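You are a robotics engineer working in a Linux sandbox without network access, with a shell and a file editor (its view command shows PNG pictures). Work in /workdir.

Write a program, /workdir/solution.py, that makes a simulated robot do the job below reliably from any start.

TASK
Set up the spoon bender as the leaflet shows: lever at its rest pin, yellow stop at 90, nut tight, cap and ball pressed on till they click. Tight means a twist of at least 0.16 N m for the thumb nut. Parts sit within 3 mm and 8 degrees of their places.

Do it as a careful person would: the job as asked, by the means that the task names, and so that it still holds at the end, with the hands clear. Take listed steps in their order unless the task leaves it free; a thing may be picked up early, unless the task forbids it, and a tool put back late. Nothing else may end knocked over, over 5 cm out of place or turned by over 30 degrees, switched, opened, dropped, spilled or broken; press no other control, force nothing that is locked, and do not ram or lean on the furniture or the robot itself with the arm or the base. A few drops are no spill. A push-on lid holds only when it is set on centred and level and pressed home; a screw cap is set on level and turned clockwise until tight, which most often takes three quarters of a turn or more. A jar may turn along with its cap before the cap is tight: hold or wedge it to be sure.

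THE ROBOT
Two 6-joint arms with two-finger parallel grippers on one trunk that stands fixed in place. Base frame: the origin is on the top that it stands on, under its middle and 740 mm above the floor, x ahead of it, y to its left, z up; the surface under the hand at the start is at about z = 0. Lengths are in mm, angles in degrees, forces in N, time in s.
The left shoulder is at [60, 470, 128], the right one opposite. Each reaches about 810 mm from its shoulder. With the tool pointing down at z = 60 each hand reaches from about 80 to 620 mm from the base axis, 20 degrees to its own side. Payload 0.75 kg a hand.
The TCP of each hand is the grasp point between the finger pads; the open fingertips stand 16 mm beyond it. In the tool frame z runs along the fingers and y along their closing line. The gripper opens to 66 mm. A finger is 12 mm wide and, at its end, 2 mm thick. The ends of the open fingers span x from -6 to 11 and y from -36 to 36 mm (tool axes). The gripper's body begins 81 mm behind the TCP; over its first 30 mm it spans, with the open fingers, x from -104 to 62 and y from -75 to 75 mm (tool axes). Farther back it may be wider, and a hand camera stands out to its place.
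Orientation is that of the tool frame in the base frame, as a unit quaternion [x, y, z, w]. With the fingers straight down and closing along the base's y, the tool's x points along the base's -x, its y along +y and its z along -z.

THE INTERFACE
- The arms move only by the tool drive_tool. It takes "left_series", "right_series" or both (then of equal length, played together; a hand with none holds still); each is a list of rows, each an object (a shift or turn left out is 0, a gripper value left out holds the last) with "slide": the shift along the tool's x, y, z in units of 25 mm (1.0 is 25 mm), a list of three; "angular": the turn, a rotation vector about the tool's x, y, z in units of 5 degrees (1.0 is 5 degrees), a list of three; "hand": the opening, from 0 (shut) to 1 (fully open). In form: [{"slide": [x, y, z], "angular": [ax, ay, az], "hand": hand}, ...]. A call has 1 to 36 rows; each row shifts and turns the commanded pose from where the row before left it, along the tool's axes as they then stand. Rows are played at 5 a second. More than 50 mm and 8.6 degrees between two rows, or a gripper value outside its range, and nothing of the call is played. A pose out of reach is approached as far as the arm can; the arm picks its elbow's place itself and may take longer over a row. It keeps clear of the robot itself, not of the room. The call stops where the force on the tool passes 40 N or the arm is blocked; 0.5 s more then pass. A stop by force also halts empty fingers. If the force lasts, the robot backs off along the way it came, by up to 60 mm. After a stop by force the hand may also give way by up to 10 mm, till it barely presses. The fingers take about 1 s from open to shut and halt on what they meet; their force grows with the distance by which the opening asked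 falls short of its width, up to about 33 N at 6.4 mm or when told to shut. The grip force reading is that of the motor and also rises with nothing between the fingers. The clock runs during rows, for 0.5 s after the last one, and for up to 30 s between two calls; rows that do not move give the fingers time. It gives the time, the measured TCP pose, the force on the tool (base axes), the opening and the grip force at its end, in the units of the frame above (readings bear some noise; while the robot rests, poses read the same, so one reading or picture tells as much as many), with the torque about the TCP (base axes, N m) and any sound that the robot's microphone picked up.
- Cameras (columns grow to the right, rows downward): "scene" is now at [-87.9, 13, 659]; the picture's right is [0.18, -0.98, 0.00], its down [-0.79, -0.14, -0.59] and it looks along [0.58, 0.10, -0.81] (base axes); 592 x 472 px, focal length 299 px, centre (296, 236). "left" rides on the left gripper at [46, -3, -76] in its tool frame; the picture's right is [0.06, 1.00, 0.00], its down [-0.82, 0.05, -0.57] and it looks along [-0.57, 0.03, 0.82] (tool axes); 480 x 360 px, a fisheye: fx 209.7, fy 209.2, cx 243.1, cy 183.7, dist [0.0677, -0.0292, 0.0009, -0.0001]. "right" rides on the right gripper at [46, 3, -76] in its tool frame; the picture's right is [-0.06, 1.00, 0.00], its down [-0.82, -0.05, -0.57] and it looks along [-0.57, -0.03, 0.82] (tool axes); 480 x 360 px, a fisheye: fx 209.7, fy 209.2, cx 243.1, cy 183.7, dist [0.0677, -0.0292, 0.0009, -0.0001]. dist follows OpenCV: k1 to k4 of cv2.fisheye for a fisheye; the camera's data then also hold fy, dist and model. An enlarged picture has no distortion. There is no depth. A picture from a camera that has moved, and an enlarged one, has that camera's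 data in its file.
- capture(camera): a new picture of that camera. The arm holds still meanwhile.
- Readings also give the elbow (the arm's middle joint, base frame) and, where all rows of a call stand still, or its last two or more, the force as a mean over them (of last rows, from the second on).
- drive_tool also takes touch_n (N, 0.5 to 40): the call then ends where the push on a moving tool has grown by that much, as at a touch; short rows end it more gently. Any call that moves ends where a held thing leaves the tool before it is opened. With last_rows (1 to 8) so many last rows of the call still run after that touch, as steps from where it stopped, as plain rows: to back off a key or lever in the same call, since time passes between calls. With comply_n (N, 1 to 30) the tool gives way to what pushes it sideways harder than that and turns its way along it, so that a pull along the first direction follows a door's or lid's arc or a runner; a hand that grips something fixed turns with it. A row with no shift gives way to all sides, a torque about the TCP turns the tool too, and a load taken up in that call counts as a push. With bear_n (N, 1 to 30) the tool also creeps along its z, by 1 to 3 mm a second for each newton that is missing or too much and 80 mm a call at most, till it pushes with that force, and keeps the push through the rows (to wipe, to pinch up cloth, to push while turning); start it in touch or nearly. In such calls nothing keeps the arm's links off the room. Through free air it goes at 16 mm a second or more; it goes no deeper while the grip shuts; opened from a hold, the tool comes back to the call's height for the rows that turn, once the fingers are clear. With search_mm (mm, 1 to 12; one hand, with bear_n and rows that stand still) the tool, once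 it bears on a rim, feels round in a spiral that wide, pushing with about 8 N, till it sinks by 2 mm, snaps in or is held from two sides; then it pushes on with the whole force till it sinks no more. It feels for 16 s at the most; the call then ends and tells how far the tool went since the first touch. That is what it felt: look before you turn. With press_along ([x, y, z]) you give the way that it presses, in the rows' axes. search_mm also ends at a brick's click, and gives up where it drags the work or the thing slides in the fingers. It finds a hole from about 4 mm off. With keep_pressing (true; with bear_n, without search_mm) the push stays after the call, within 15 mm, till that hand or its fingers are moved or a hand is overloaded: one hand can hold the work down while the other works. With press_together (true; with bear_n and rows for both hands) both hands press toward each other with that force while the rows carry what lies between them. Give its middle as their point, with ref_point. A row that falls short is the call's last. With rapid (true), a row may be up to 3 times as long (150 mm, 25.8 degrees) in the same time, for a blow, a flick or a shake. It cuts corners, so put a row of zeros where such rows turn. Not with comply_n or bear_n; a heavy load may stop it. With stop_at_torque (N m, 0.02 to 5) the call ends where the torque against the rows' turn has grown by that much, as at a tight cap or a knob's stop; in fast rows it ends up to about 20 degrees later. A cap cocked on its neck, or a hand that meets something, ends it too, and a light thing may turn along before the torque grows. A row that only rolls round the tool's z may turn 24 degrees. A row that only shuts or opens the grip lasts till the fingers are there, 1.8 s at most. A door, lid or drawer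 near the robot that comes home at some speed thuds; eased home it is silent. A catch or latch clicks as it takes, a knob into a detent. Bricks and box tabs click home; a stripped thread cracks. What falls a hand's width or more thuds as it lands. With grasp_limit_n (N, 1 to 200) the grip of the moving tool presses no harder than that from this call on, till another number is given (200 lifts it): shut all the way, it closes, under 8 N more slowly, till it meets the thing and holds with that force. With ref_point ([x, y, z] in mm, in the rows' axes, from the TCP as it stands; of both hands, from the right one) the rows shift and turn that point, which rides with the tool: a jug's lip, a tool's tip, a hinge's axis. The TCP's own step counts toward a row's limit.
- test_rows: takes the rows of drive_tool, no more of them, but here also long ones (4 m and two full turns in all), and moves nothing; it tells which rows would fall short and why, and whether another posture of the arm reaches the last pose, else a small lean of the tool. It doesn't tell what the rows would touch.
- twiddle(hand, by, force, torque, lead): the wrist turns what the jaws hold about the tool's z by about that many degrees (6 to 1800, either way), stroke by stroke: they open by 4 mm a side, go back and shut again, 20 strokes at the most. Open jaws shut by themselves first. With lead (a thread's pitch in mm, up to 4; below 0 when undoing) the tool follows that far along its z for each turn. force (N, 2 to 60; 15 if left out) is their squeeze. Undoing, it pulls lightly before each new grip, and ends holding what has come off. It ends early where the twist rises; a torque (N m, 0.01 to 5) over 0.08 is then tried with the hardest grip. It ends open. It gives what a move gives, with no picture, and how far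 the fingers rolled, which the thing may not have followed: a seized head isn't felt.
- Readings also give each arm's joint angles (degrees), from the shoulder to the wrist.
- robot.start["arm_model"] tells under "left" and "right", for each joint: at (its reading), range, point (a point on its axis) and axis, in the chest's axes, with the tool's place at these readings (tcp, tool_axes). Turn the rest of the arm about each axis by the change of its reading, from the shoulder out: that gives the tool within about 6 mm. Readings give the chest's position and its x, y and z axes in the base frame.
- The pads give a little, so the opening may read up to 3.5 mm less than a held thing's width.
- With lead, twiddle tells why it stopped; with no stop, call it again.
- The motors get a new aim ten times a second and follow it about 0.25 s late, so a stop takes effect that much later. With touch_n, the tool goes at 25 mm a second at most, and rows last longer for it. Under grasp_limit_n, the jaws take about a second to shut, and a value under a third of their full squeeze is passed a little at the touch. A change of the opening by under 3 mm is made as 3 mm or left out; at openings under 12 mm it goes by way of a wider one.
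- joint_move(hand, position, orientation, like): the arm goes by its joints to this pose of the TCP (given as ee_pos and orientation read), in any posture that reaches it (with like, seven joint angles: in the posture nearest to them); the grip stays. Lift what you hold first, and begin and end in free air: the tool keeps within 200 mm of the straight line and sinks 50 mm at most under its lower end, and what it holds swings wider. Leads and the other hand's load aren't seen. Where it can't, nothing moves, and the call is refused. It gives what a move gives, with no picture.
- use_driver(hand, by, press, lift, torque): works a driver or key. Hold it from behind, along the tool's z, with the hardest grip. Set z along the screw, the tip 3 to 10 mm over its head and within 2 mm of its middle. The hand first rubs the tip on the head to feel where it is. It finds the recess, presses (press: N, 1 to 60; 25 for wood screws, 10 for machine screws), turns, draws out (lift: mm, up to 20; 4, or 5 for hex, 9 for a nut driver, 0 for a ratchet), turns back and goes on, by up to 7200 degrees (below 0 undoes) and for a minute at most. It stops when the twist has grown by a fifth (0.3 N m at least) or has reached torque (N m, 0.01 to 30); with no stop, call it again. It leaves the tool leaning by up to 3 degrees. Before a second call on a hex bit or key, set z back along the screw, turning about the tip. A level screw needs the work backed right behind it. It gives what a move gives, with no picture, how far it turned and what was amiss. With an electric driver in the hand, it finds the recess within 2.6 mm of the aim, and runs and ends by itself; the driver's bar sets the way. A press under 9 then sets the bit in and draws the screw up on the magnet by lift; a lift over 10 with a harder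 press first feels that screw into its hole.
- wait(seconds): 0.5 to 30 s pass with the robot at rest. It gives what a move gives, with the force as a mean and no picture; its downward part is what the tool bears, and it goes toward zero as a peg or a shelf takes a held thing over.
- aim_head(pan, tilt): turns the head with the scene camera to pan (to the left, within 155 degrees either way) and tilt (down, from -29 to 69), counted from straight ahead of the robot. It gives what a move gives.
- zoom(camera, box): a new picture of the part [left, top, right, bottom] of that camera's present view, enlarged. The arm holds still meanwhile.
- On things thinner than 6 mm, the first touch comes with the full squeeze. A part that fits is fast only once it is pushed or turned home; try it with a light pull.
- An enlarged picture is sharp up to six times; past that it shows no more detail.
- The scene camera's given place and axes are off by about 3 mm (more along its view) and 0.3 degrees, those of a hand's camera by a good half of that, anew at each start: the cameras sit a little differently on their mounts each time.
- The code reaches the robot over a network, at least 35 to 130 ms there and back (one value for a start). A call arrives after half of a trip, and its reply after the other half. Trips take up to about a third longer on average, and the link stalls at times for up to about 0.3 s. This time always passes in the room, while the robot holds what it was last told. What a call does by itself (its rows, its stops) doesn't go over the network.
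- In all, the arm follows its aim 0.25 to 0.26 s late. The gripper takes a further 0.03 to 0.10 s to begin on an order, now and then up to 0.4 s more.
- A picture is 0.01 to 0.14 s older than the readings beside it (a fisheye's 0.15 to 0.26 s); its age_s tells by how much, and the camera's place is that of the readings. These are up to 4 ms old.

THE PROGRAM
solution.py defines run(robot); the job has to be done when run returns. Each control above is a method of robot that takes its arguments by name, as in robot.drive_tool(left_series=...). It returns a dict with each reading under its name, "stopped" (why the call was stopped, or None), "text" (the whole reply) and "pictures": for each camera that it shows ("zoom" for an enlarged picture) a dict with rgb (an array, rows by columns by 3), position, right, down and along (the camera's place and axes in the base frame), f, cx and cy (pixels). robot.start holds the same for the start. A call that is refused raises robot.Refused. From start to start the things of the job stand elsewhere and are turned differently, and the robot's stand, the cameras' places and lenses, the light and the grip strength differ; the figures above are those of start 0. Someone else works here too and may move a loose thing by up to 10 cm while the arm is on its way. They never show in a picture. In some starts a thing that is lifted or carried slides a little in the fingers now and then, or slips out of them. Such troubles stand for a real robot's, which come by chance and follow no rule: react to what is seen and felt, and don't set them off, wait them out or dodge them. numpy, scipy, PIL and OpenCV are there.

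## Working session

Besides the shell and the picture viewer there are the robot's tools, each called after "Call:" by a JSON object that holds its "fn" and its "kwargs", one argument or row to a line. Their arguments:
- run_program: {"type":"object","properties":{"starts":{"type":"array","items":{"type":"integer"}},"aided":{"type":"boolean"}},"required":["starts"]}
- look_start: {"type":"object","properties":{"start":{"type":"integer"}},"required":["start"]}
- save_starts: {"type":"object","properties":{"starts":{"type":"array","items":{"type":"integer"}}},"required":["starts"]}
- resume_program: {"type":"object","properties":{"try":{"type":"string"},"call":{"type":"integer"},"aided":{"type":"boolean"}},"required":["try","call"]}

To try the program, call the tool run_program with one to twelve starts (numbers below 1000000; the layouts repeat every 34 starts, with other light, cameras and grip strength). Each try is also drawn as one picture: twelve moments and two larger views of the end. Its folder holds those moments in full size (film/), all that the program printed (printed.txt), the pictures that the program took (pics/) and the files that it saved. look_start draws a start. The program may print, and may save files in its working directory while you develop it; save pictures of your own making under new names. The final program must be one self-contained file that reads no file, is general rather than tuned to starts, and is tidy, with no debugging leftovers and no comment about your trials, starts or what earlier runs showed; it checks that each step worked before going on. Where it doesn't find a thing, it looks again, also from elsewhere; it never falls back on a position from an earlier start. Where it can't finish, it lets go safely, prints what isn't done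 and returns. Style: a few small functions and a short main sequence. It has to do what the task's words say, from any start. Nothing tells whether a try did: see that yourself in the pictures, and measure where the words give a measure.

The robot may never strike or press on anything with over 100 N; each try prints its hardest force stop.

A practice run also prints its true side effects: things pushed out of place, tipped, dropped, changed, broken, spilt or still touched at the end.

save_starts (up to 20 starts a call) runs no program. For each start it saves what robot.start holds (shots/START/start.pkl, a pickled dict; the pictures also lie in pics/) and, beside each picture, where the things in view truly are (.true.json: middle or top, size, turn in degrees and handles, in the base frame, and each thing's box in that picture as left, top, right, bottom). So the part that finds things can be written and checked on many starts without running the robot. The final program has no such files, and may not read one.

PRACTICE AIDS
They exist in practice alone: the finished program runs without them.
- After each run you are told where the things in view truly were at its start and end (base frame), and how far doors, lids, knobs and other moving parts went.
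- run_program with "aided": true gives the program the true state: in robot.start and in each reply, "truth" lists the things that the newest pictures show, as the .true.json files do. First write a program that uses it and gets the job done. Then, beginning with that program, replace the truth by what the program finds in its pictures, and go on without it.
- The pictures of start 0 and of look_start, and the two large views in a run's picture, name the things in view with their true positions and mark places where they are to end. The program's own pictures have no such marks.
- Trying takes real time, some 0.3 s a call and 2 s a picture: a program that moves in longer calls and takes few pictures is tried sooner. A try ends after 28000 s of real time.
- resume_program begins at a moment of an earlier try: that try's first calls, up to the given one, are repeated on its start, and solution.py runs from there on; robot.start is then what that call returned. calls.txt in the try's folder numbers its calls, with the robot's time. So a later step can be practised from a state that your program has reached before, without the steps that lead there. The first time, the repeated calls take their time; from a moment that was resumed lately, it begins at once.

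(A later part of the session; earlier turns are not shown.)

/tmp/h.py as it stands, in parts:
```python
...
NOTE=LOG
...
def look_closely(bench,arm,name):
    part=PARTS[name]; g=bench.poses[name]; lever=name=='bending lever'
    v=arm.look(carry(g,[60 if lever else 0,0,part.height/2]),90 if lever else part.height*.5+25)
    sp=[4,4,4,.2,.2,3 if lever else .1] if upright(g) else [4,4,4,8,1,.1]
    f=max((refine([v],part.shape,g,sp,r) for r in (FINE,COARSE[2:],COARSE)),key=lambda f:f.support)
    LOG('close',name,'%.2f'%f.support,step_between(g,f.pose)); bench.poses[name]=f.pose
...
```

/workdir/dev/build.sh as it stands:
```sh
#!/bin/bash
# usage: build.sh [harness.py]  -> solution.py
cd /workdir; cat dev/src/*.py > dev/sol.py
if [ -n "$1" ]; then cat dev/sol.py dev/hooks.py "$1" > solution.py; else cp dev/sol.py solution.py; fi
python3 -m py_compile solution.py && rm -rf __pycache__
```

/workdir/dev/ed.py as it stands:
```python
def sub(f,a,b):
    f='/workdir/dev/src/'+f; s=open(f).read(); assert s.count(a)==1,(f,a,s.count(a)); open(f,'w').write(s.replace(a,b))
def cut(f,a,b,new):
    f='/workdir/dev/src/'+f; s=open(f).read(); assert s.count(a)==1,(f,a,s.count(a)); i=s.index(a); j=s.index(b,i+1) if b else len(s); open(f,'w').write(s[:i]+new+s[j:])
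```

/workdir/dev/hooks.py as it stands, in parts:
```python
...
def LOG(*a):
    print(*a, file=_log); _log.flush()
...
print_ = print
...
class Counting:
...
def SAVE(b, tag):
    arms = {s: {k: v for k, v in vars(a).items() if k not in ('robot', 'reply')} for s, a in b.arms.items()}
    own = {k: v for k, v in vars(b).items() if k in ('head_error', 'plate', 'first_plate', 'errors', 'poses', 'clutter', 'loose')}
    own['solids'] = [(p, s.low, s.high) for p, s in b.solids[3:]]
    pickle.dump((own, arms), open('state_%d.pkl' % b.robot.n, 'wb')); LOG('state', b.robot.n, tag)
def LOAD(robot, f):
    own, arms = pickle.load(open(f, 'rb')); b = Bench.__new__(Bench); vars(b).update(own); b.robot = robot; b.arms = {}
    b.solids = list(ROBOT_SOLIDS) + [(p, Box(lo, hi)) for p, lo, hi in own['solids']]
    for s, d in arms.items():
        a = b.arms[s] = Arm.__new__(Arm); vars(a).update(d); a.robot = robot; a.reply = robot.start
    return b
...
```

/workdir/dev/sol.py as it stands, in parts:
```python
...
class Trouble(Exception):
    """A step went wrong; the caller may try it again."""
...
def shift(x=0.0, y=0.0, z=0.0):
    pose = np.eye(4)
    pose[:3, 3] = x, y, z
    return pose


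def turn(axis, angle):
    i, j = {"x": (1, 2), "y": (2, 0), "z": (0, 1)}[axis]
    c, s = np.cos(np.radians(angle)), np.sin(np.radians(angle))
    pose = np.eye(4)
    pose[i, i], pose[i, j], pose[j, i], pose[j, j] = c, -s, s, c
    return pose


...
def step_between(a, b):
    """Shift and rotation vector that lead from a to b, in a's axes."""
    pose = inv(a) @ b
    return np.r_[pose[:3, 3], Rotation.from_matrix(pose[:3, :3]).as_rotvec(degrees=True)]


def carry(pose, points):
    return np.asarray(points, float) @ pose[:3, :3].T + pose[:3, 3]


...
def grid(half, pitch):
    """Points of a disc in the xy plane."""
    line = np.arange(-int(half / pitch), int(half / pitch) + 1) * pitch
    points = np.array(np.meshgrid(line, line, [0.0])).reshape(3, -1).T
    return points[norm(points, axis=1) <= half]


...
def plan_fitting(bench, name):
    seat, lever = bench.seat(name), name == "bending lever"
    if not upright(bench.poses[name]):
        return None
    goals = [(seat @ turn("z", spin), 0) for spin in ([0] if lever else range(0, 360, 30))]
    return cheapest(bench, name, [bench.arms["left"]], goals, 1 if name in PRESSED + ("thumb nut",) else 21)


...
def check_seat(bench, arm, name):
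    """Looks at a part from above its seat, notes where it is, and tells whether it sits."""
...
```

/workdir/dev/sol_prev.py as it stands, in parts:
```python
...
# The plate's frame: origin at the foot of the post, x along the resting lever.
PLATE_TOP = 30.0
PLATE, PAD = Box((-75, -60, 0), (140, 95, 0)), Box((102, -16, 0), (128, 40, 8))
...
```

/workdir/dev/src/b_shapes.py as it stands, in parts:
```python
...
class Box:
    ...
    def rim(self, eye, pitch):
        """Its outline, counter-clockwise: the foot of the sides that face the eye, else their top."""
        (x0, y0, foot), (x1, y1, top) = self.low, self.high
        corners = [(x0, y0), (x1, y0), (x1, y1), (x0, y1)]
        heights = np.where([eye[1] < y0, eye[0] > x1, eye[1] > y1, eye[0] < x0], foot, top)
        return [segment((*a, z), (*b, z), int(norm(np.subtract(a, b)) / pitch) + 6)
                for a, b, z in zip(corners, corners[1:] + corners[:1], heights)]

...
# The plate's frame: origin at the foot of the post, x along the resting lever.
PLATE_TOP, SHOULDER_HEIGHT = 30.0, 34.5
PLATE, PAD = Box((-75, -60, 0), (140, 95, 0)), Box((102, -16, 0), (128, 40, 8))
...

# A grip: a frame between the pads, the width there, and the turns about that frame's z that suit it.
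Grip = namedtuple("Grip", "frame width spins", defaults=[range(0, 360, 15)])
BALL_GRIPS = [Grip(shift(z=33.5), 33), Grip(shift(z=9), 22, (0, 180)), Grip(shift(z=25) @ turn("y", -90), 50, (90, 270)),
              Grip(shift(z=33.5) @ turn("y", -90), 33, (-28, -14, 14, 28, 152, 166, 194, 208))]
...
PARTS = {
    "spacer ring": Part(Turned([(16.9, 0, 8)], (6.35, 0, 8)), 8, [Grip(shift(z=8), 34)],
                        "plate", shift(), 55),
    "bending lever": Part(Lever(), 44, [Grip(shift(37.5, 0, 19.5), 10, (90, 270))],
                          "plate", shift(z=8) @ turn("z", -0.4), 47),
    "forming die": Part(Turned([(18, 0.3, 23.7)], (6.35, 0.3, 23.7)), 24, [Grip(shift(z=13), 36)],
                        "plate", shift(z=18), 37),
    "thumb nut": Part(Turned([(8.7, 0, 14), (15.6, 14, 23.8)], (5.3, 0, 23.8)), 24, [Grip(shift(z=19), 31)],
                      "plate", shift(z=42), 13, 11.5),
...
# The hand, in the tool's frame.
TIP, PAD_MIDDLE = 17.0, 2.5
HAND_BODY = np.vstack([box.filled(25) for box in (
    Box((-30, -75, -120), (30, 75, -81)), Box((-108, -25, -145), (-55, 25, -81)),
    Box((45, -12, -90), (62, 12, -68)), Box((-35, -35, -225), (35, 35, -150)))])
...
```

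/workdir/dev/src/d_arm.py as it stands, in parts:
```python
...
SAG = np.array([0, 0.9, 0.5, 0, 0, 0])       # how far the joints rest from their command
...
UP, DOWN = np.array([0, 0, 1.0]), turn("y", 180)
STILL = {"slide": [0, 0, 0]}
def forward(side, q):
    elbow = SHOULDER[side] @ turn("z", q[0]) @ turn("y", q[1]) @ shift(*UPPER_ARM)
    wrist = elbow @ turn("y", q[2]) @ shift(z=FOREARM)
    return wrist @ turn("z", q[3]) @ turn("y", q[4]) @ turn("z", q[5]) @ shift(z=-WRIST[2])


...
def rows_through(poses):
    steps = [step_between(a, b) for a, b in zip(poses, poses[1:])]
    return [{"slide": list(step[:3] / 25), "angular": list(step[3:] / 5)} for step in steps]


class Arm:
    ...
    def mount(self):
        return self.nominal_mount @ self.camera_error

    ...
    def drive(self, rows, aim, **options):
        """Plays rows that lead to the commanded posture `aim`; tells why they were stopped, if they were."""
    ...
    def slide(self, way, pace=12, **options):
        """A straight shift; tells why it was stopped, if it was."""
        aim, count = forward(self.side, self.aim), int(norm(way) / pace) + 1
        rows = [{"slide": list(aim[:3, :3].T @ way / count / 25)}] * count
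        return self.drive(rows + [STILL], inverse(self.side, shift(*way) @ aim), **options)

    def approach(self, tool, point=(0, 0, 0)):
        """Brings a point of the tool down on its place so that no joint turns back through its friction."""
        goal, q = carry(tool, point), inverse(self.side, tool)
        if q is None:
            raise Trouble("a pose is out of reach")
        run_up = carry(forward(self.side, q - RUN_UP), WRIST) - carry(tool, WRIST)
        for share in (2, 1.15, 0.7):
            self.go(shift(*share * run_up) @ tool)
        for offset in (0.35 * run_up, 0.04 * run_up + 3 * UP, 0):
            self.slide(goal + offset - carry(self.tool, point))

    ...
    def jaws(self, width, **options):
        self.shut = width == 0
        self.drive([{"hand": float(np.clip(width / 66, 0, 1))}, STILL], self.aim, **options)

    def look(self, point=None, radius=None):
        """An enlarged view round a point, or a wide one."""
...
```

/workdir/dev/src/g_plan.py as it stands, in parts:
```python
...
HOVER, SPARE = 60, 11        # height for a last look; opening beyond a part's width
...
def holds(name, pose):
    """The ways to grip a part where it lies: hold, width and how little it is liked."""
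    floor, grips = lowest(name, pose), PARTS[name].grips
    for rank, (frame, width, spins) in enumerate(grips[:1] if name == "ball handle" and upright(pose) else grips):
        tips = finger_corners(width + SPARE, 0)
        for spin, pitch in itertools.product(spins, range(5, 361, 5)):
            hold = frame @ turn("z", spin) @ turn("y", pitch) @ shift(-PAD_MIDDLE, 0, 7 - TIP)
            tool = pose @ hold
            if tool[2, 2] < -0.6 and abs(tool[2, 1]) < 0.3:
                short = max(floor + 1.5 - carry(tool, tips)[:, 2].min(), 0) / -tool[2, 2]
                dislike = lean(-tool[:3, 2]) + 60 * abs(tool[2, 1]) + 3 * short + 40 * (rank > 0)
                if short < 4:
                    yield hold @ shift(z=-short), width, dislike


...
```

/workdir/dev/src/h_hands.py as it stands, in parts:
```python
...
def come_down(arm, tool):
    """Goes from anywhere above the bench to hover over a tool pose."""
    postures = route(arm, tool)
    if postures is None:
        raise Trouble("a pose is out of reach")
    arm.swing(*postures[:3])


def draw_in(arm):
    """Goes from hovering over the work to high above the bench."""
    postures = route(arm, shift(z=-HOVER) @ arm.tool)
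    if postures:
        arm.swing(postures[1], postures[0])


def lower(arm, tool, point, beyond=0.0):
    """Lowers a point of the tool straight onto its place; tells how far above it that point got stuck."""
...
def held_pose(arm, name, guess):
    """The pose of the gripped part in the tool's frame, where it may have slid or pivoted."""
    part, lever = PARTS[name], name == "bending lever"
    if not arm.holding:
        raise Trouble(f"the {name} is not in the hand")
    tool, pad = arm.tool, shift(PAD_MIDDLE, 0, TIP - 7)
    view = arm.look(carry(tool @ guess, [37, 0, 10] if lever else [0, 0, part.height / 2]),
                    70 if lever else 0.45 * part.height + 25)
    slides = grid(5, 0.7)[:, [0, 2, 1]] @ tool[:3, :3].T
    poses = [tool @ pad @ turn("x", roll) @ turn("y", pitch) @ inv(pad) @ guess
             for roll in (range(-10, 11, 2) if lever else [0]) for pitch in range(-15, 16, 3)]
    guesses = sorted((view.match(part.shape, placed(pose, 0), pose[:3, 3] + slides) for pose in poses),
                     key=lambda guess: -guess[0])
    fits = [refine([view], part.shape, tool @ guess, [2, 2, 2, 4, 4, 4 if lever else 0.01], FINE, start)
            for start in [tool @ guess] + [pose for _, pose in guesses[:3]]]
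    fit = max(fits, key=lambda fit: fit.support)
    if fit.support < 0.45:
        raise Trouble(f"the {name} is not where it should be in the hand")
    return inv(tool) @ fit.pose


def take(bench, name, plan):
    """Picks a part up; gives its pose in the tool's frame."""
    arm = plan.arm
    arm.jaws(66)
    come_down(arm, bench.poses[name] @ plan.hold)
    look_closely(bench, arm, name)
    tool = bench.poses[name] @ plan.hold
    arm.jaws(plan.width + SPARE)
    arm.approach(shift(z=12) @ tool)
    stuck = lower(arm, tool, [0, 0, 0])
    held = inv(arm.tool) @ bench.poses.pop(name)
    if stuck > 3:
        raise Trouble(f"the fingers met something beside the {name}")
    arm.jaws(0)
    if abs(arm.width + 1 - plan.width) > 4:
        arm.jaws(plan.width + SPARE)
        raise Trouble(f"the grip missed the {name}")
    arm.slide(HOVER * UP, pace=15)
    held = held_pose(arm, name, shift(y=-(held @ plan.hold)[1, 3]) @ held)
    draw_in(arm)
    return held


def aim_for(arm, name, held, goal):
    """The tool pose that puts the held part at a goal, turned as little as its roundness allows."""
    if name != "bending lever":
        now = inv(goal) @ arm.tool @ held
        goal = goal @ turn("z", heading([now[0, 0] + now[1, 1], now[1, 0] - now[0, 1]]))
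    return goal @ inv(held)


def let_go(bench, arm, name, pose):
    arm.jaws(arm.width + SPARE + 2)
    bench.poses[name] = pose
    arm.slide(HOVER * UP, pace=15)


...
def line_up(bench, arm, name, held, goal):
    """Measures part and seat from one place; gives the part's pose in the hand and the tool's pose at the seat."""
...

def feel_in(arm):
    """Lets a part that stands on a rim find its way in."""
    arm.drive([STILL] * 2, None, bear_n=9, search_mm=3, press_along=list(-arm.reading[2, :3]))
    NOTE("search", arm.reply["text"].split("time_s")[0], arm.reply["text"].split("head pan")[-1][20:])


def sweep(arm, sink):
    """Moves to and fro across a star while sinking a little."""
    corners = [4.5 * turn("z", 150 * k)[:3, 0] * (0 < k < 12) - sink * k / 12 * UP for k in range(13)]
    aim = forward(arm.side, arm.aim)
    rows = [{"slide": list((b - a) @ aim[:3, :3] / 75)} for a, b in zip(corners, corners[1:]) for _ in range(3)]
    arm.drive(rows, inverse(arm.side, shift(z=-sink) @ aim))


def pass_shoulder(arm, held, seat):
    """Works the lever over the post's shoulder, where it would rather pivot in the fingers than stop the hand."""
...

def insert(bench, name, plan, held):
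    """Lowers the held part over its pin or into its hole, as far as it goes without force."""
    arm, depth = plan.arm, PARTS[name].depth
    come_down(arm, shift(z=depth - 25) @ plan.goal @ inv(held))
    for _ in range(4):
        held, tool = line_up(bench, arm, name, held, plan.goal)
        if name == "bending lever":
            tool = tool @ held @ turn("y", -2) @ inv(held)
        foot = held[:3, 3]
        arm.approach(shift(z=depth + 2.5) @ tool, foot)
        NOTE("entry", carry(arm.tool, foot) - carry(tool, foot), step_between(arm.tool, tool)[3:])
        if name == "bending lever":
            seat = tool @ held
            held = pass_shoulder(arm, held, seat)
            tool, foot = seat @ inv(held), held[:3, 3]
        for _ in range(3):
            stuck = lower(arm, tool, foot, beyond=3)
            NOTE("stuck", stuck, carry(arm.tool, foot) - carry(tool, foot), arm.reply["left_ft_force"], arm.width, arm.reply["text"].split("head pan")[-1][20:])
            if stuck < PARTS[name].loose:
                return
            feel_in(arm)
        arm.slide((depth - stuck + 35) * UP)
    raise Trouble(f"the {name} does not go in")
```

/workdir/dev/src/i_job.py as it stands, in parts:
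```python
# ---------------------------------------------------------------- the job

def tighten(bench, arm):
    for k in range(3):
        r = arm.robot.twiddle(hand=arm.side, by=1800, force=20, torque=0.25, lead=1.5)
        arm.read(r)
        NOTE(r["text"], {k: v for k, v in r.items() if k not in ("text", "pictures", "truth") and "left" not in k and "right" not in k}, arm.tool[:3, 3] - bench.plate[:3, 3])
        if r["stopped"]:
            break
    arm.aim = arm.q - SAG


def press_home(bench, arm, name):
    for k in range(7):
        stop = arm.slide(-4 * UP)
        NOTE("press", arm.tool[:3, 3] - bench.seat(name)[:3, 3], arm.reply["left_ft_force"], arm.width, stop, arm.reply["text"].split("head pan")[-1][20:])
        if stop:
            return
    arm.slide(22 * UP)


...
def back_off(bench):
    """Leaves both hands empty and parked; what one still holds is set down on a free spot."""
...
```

View /workdir/view/m.png

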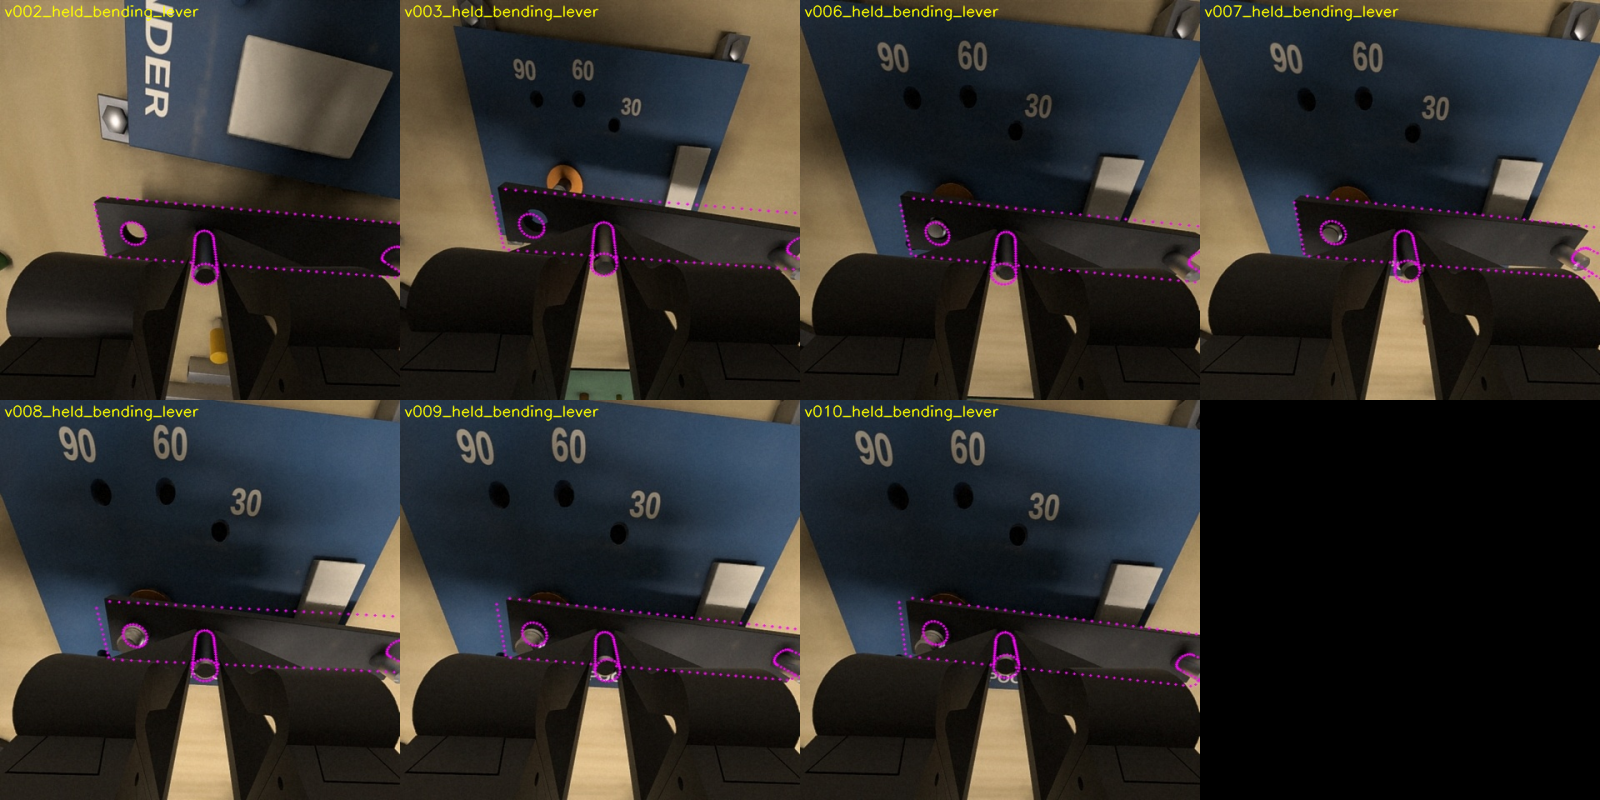

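```bash
cd /workdir; awk 'NR>1{d=$2-p; printf "%s:%.0f ", $1, d} {p=$2}' runs/017_start1/calls.txt | cut -d' ' -f 140-215; python3 - <<'E'
import sys; sys.path.insert(0,'dev')
from ed import *
cut('h_hands.py','def sweep','def insert','')
sub('h_hands.py','''        if name == "bending lever":
            tool = tool @ held @ turn("y", -2) @ inv(held)
''','')
sub('h_hands.py','''        if name == "bending lever":
            seat = tool @ held
            held = pass_shoulder(arm, held, seat)
            tool, foot = seat @ inv(held), held[:3, 3]
''','')
sub('b_shapes.py','PLATE_TOP, SHOULDER_HEIGHT = 30.0, 34.5','PLATE_TOP = 30.0')
sub('b_shapes.py','turn("z", -0.4)','turn("z", 4)')
sub('h_hands.py','''    poses = [tool @ pad @ turn("x", roll) @ turn("y", pitch) @ inv(pad) @ guess
             for roll in (range(-10, 11, 2) if lever else [0]) for pitch in range(-15, 16, 3)]
''','''    spins = [shift(37.5) @ turn("z", spin) @ shift(-37.5) for spin in (range(-16, 17, 2) if lever else [0])]
    poses = [tool @ pad @ turn("y", pitch) @ inv(pad) @ guess @ spin
             for spin in spins for pitch in ((-5, 0, 5) if lever else range(-15, 16, 3))]
''')
sub('h_hands.py','[2, 2, 2, 4, 4, 4 if lever else 0.01]','[3, 3, 3, 4, 4, 8 if lever else 0.01]')
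sub('h_hands.py','slides = grid(5, 0.7)','slides = grid(4, 1)')
E
cat > dev/x1.py <<'E'
def run(robot):
    b=LOAD(Counting(robot),'/workdir/runs/017_start1/state_74.pkl'); name='bending lever'
    mount(b,name); mount(b,'forming die'); name='thumb nut'; SAVE(b,name)
    PARTS[name].grips[0]=Grip(shift(z=19),31)
    plan=plan_fitting(b,name); arm=plan.arm; plan=plan._replace(hold=plan.hold@shift(PAD_MIDDLE)); held=take(b,name,plan)
    insert(b,name,plan,held); SAVE(b,'on'); 
    def rep(tag): LOG(tag,arm.reply['time_s'],'q6 %.0f'%arm.q[5],carry(inv(b.plate)@arm.tool,held[:3,3]),arm.reply['left_ft_force'],arm.reply['left_ft_torque'],arm.width,arm.reply['stopped'],arm.reply['text'].split('head pan')[-1][20:])
    rep('on')
    arm.slide(5*UP); rep('eased')
    for k in range(3):
        n=int((155-arm.q[5])/15)
        for j in range(0,n,4):
            m=min(4,n-j); arm.drive([{'angular':[0,0,3]}]*m+[STILL],arm.aim+[0,0,0,0,0,15*m],stop_at_torque=0.25); rep('turn')
            if arm.reply['stopped']: break
        if arm.reply['stopped']: break
        held_pose(arm,name,held)
        arm.slide(3*UP); arm.jaws(42); rep('open'); n=int((arm.q[5]+155)/20); arm.drive([{'angular':[0,0,-4]}]*n+[STILL],arm.aim-[0,0,0,0,0,20*n]); rep('back'); arm.jaws(0); held=held_pose(arm,name,held); rep('shut'); arm.slide(-3*UP)
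    held_pose(arm,name,held)
    let_go(b,arm,name,b.seat(name)); check_seat(b,arm,name)
E
dev/build.sh dev/x1.py
```

```text
141:0 142:0 143:0 144:0 145:0 146:15 147:6 148:0 149:2 150:1 151:1 152:1 153:1 154:1 155:1 156:1 157:1 158:2 159:2 160:0 161:0 162:4 163:3 164:0 165:0 166:0 167:0 168:1 169:1 170:1 171:1 172:1 173:1 174:1 175:1 176:8 177:0 178:0 179:1 180:1 181:17 182:1 183:17 184:1 185:17 186:2 187:0 188:0 189:0 190:0 191:2 192:1 193:1 194:1 195:1 196:1 197:1 198:1 199:8 200:0 201:0 202:1 203:1 204:17 205:1 206:17 207:1 208:17 209:2 210:0 211:0 212:0 213:0 214:1 215:1 216:1
```

Call:
{"fn": "resume_program", "kwargs": {
  "try": "017_start1",
  "call": 74,
  "aided": true
}}

```text
start 1: the program ran to its end; ended at 308 s after 138 calls; force stops 0; side effects: none; picture: runs/019_start1/film.png
truly, at the start (base frame, mm): spacer ring middle [182.0, 179.0, 4.0], turned 57.0 degrees; bending lever middle [344.0, 2.0, 22.0], turned 5.0 degrees; forming die middle [389.0, 391.0, 12.0], turned -175.0 degrees; roller middle [239.0, 410.0, 12.0], turned 82.0 degrees; tall stop middle [577.0, -72.0, 33.0], turned -97.0 degrees; angle stop middle [338.0, -98.0, 21.0], turned 88.0 degrees; thumb nut middle [245.0, 494.0, 12.0], turned 178.0 degrees; push cap middle [145.0, -58.0, 8.0], turned 172.0 degrees; ball handle middle [179.0, 81.0, 15.0], turned 116.0 degrees; leaflet middle [624.0, -490.0, 133.0], turned -90.0 degrees; long tube middle [380.0, -290.0, 10.0], turned 0.0 degrees; clamp bar middle [370.0, -690.0, 6.0], turned -90.0 degrees; long tube middle [400.0, -230.0, 10.0], turned 0.0 degrees; locating stop middle [442.0, -757.0, 29.0], turned -90.0 degrees; locating stop middle [498.0, -757.0, 29.0], turned -90.0 degrees; short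 tube middle [360.0, -170.0, 10.0], turned 0.0 degrees
truly, at the end (base frame, mm): spacer ring middle [325.0, 180.0, 34.0], turned 180.0 degrees; bending lever middle [332.0, 109.0, 60.0], turned -84.0 degrees; forming die middle [325.0, 180.0, 60.0], turned -25.0 degrees; roller middle [239.0, 410.0, 12.0], turned 82.0 degrees; tall stop middle [577.0, -72.0, 33.0], turned -97.0 degrees; angle stop middle [338.0, -98.0, 21.0], turned 88.0 degrees; thumb nut middle [325.0, 180.0, 91.0], turned -28.0 degrees; push cap middle [145.0, -58.0, 8.0], turned 172.0 degrees; ball handle middle [179.0, 81.0, 15.0], turned 116.0 degrees; leaflet middle [609.0, 208.0, 133.0], turned -88.0 degrees; long tube middle [380.0, -290.0, 10.0], turned 0.0 degrees; long tube middle [400.0, -230.0, 10.0], turned 0.0 degrees; leaflet middle [624.0, -490.0, 133.0], turned -90.0 degrees; clamp bar middle [370.0, -690.0, 6.0], turned -90.0 degrees; short tube middle [360.0, -170.0, 10.0], turned 0.0 degrees; short stop rack middle [552.0, -69.0, 10.0], turned -97.0 degrees
```

```bash
cd /workdir/runs/019_start1; cut -c1-170 log.txt | grep -v "close\|moved\| take"
```

```text
state 0 bending lever
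== bending lever t 127.4
  held v2 sup 0.82 [  2.11 -37.87  29.73] [-0.28 -0.4   0.65 -1.45  0.09 -1.  ] w 9.3
  held v3 sup 0.84 [  1.09 -38.08  31.48] [-0.18 -1.01 -1.76  3.79  0.32  2.09] w 9.5
entry [-0.03 -0.24 48.76] [ 0.86 -0.72 -0.13]
stuck -0.44686058505261883 [ 0.8  -0.46 -0.45] [2.1, -1.4, 6.9] 9.7 
seat [-0.07 -0.59  0.19 -0.01 -0.03  2.11]
state 36 forming die
== forming die t 172.9
  held v8 sup 0.77 [ 0.56 -0.2  21.61] [ 0.19 -1.05  0.47  0.98  0.91  0.  ] w 35.3
  held v9 sup 0.78 [-0.06  0.53 21.5 ] [ 0.94 -0.16  0.12  0.49 -0.14  0.  ] w 35.3
entry [-0.69  1.51 37.64] [ 0.22  0.46 -0.12]
stuck -0.4269975225956486 [ 0.69 -0.11 -0.43] [-0.6, 1.5, 13.3] 35.3 
seat [-0.28  0.76  0.36 -0.09 -0.06  0.  ]
state 72 thumb nut
  held v14 sup 0.62 [ 0.48  0.04 27.87] [ 0.12 -0.18  1.19  0.35 -0.16  0.  ] w 30.2
  held v15 sup 0.56 [ 0.9 -0.6 28.2] [ 0.75  0.15 -0.33 -0.36 -0.02  0.  ] w 30.2
entry [-0.12 -0.19 15.05] [0.78 0.01 0.44]
stuck 7.750727807964353 [ 0.28 -0.5   7.75] [-5.2, 3.8, 19.4] 30.2 
state 101 on
on 260.3 q6 89 [ 1.31  0.72 50.22] [-5.2, 3.8, 19.4] [0.21, 0.19, 0.01] 30.2 None 
eased 261.3 q6 89 [ 1.3   0.72 50.12] [-4.6, 3.3, 10.3] [-0.03, -0.13, 0.09] 30.2 None 
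turn 262.9 q6 149 [ 0.59  0.41 49.7 ] [-4.1, 3.7, 11.3] [-0.11, 0.02, 0.11] 30.2 None 
  held v18 sup 0.67 [-0.31 -0.45 26.15] [-0.2   0.91  1.72  1.26  0.06  0.  ] w 30.2
open 265.3 q6 150 [-0.53  0.61 45.4 ] [-0.5, 0.8, 0.4] [0.03, 0.06, 0.07] 42.2 None 
back 269.1 q6 -150 [-0.75  1.03 44.89] [-1.9, 2.0, 0.0] [-0.06, -0.04, -0.06] 42.2 None 
  held v19 sup 0.62 [ 0.06  0.69 21.7 ] [-0.73 -0.14  6.18 -0.58  1.46  0.  ] w 28.7
shut 270.3 q6 -150 [-0.64  0.05 51.06] [-0.6, 0.6, 4.0] [0.01, 0.07, -0.13] 28.7 None 
turn 273.1 q6 -91 [-0.83  1.76 50.29] [0.5, 0.4, 1.7] [0.18, -0.03, 0.11] 28.7 None 
turn 274.7 q6 -31 [ 0.22  2.86 50.09] [0.8, 0.1, 0.6] [-0.18, -0.06, 0.09] 28.5 None 
turn 276.3 q6 29 [ 1.71  2.35 49.53] [3.7, -2.1, 1.1] [-0.02, 0.17, 0.13] 28.3 None 
turn 277.9 q6 89 [ 2.31  0.7  49.02] [-1.5, -0.7, -0.5] [-0.11, 0.0, 0.13] 28.3 None 
turn 279.4 q6 149 [ 1.04 -0.41 48.67] [-1.3, 1.0, 0.7] [-0.14, 0.02, 0.09] 28.3 None 
  held v20 sup 0.68 [-0.23 -0.28 20.16] [ 0.45  0.89  1.56  1.03 -0.85  0.  ] w 28.3
open 281.9 q6 150 [-1.14 -1.2  48.74] [-1.4, 0.8, -0.1] [-0.09, -0.01, 0.05] 42.4 None 
back 285.7 q6 -150 [-0.8  -0.84 48.85] [-1.1, 1.3, 0.2] [-0.09, -0.03, -0.1] 42.4 None 
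  held v21 sup 0.62 [ 0.65  0.96 20.79] [ 0.21 -0.61  0.91 -0.44 -0.09 -0.  ] w 28.3
shut 286.9 q6 -150 [-0.5  -0.09 49.79] [-1.1, 1.3, -0.3] [-0.09, -0.15, -0.1] 28.3 None 
turn 289.6 q6 -91 [-1.05  1.5  49.31] [1.6, -1.5, -0.4] [0.09, 0.15, 0.12] 28.3 None 
turn 291.2 q6 -31 [ 0.02  2.63 49.  ] [0.1, -0.4, -1.1] [-0.25, -0.07, 0.09] 28.3 None 
turn 292.8 q6 29 [ 1.64  2.69 48.62] [1.2, -3.2, 0.5] [-0.17, 0.11, 0.1] 28.3 None 
turn 294.4 q6 90 [ 2.31  1.07 48.32] [-0.7, -1.9, 0.9] [-0.01, 0.02, 0.09] 28.1 None 
turn 296.0 q6 149 [ 1.43 -0.22 47.62] [-0.2, -0.2, 0.2] [-0.08, -0.05, 0.13] 28.1 None 
  held v22 sup 0.70 [ 0.32 -0.48 19.37] [ 0.75  1.23  1.45  1.26 -0.83  0.  ] w 28.1
open 298.4 q6 150 [-0.15 -0.45 47.88] [-2.8, 1.5, -1.4] [-0.04, -0.08, 0.08] 42.2 None 
back 302.2 q6 -150 [-1.2  -1.67 48.18] [-1.3, 1.4, -0.3] [-0.06, -0.03, -0.07] 42.2 None 
  held v23 sup 0.65 [ 1.53  0.8  19.92] [ 0.72 -0.52  0.87 -0.2  -0.65 -0.  ] w 28.3
shut 303.4 q6 -150 [-0.38  0.02 48.95] [-0.1, 0.8, 0.0] [0.01, -0.14, -0.05] 28.3 None 
  held v24 sup 0.67 [ 1.53  0.76 19.88] [ 0.02  0.03  0.04 -0.06 -0.08 -0.  ] w 28.3
seat [-0.47  0.38  7.69  0.   -0.   -0.  ]
```

```bash
cd /workdir; python3 - <<'E'
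import sys; sys.path.insert(0,'dev')
from ed import *
sub('d_arm.py','''    def approach(self''','''    def roll(self, angle, pace, **options):
        """Turns the hand about its own axis; tells why it was stopped, if it was."""
        count = int(abs(angle) / pace) + 1
        rows = [{"angular": [0, 0, angle / count / 5]}] * count
        return self.drive(rows + [STILL], self.aim + [0, 0, 0, 0, 0, angle], **options)

    def relax(self):
        """Stops pushing: the command goes back to where the arm is."""
        aims = [forward(self.side, q) for q in np.linspace(self.aim, self.q - SAG, 3)]
        self.drive(rows_through(aims), self.q - SAG)

    def approach(self''')
sub('b_shapes.py','Grip(shift(z=19), 31)','Grip(shift(z=20), 30.5, middle=0)')
sub('b_shapes.py','''# A grip: a frame between the pads, the width there, and the turns about that frame's z that suit it.
Grip = namedtuple("Grip", "frame width spins", defaults=[range(0, 360, 15)])
''','''# A grip: a frame between the pads, the width there, the turns about that frame's z that suit it,
# and the frame's place along the tool's x.
TIP, PAD_MIDDLE = 17.0, 2.5
Grip = namedtuple("Grip", "frame width spins middle", defaults=[range(0, 360, 15), PAD_MIDDLE])
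''')
sub('b_shapes.py','''TIP, PAD_MIDDLE = 17.0, 2.5
HAND_BODY''','HAND_BODY')
sub('g_plan.py','(frame, width, spins)','(frame, width, spins, middle)')
sub('g_plan.py','shift(-PAD_MIDDLE, 0, 7 - TIP)','shift(-middle, 0, 7 - TIP)')
cut('h_hands.py','def take','def aim_for','''def grasp(bench, name, plan):
    """Closes a hand on a part; gives the part's pose in the tool's frame."""
    arm = plan.arm
    arm.jaws(66)
    come_down(arm, bench.poses[name] @ plan.hold)
    look_closely(bench, arm, name)
    tool = bench.poses[name] @ plan.hold
    arm.jaws(plan.width + SPARE)
    arm.approach(shift(z=12) @ tool)
    stuck = lower(arm, tool, [0, 0, 0])
    held = inv(arm.tool) @ bench.poses.pop(name)
    if stuck > 3:
        raise Trouble(f"the fingers met something beside the {name}")
    arm.jaws(0, grasp_limit_n=200)
    if abs(arm.width + 1 - plan.width) > 4:
        arm.jaws(plan.width + SPARE)
        raise Trouble(f"the grip missed the {name}")
    return shift(y=-(held @ plan.hold)[1, 3]) @ held


def take(bench, name, plan):
    """Picks a part up; gives its pose in the tool's frame."""
    held = grasp(bench, name, plan)
    plan.arm.slide(HOVER * UP, pace=15)
    held = held_pose(plan.arm, name, held)
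    draw_in(plan.arm)
    return held


''')
sub('h_hands.py','''    arm.jaws(arm.width + SPARE + 2)
    bench.poses[name] = pose
''','''    arm.relax()
    arm.jaws(arm.width + SPARE + arm.shut)
    bench.poses[name] = pose
''')
cut('h_hands.py','def feel_in',None,'''def sink(arm, name, tool, foot):
    """Lowers a held part as far as it goes without force, feeling for the way where it stands on a rim."""
    for _ in range(3):
        stuck = lower(arm, tool, foot, beyond=3)
        NOTE("stuck", stuck, carry(arm.tool, foot) - carry(tool, foot), arm.reply["left_ft_force"], arm.width, arm.reply["text"].split("head pan")[-1][20:])
        if stuck < PARTS[name].loose:
            return True
        arm.drive([STILL] * 2, None, bear_n=9, search_mm=3, press_along=list(-arm.reading[2, :3]))
        NOTE("search", carry(arm.tool, foot) - carry(tool, foot), arm.reply["text"].split("head pan")[-1][20:])
    return False


def insert(bench, name, plan, held):
    """Brings the held part over its pin or into its hole; gives its pose in the hand."""
    arm, depth = plan.arm, PARTS[name].depth
    come_down(arm, shift(z=depth - 25) @ plan.goal @ inv(held))
    for _ in range(4):
        held, tool = line_up(bench, arm, name, held, plan.goal)
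        foot = held[:3, 3]
        arm.approach(shift(z=depth + 2.5) @ tool, foot)
        NOTE("entry", carry(arm.tool, foot) - carry(tool, foot), step_between(arm.tool, tool)[3:])
        if sink(arm, name, tool, foot):
            return held
        arm.slide((tool[2, 3] + depth + 35 - arm.tool[2, 3]) * UP)
    raise Trouble(f"the {name} does not go in")


''')
cut('i_job.py','def tighten','def press_home','''def tighten(arm):
    """Spins the nut down with a light grip, stroke by stroke, then pulls it up with a firm one."""
    place = arm.tool[:3, 3] + UP
    for _ in range(14):
        before = arm.q[5]
        seated = arm.roll(150 - before, 15, stop_at_torque=0.12)
        NOTE("stroke", arm.q[5] - before, seated, arm.reply["left_ft_torque"], arm.tool[:3, 3] - place, arm.width, arm.reply["text"].split("head pan")[-1][20:])
        place[2] -= PITCH * (arm.q[5] - before) / 360
        arm.relax()
        arm.jaws(42)
        arm.roll(-150 - arm.q[5], 22)
        arm.slide(place - arm.tool[:3, 3])
        arm.jaws(0, grasp_limit_n=200 if seated else 12)
        if not arm.holding:
            raise Trouble("the nut has come off")
        if seated:
            for k in range(12):
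                stop = arm.roll(2, 1.1)
                NOTE("tight", arm.q[5], arm.aim[5], stop, arm.reply["left_ft_torque"], arm.width, arm.reply["text"].split("head pan")[-1][20:])
                if arm.reply["left_ft_torque"][2] > 0.36:
                    return
    raise Trouble("the nut does not get tight")


''')
sub('i_job.py','# ---------------------------------------------------------------- the job\n','# ---------------------------------------------------------------- the job\n\nPITCH = 1.5\n\n')
sub('i_job.py','tighten(bench, arm)','tighten(arm)')
sub('i_job.py','''        if stop:
            return
    arm.slide(22 * UP)
''','''        if stop:
            return
''')
E
cat > dev/x1.py <<'E'
def resume(robot,f):
    b=LOAD(Counting(robot),f)
    try:
        for name in list(b.loose): mount(b,name)
        back_off(b); b.look(); b.look(b.plate[:3,3],130)
    except Exception: LOG(traceback.format_exc()[-600:]); print_('FAILED')
E
(cat dev/x1.py; echo "def run(robot): resume(robot,'/workdir/runs/019_start1/state_72.pkl')") > /tmp/h.py; dev/build.sh /tmp/h.py; head -3 runs/019_start1/calls.txt; tail -1 runs/019_start1/calls.txt
```

```text
1 1.4 s drive_tool
2 3.0 s drive_tool
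3 4.2 s aim_head
212 307.9 s zoom
```

```bash
cd /workdir; ls; ls dev dev/src; wc -l dev/src/*; cat dev/build.sh
```

```text
dev
pics
runs
shots
solution.py
start0
view
dev:
V.pkl
V2.pkl
base.py
build.sh
cl.py
ed.py
err1.py
err2.py
findtest.py
fitf.py
fitp.py
fitp2.py
fr.py
geo.py
hooks.py
kin.py
mont.py
mos.py
none.py
p2.py
p3.py
p4.py
p5.py
p6.py
p7.py
p8.py
plantest.py
plate0.py
plate1.py
plate2.py
room.py
sol.py
sol_prev.py
src
truthw.py
x1.py

dev/src:
a_geometry.py
b_shapes.py
c_vision.py
d_arm.py
e_world.py
f_find.py
g_plan.py
h_hands.py
i_job.py
   83 dev/src/a_geometry.py
  162 dev/src/b_shapes.py
  117 dev/src/c_vision.py
  150 dev/src/d_arm.py
  143 dev/src/e_world.py
  130 dev/src/f_find.py
  132 dev/src/g_plan.py
  145 dev/src/h_hands.py
  113 dev/src/i_job.py
 1175 total
#!/bin/bash
# usage: build.sh [harness.py]  -> solution.py
cd /workdir; cat dev/src/*.py > dev/sol.py
if [ -n "$1" ]; then cat dev/sol.py dev/hooks.py "$1" > solution.py; else cp dev/sol.py solution.py; fi
python3 -m py_compile solution.py && rm -rf __pycache__
```

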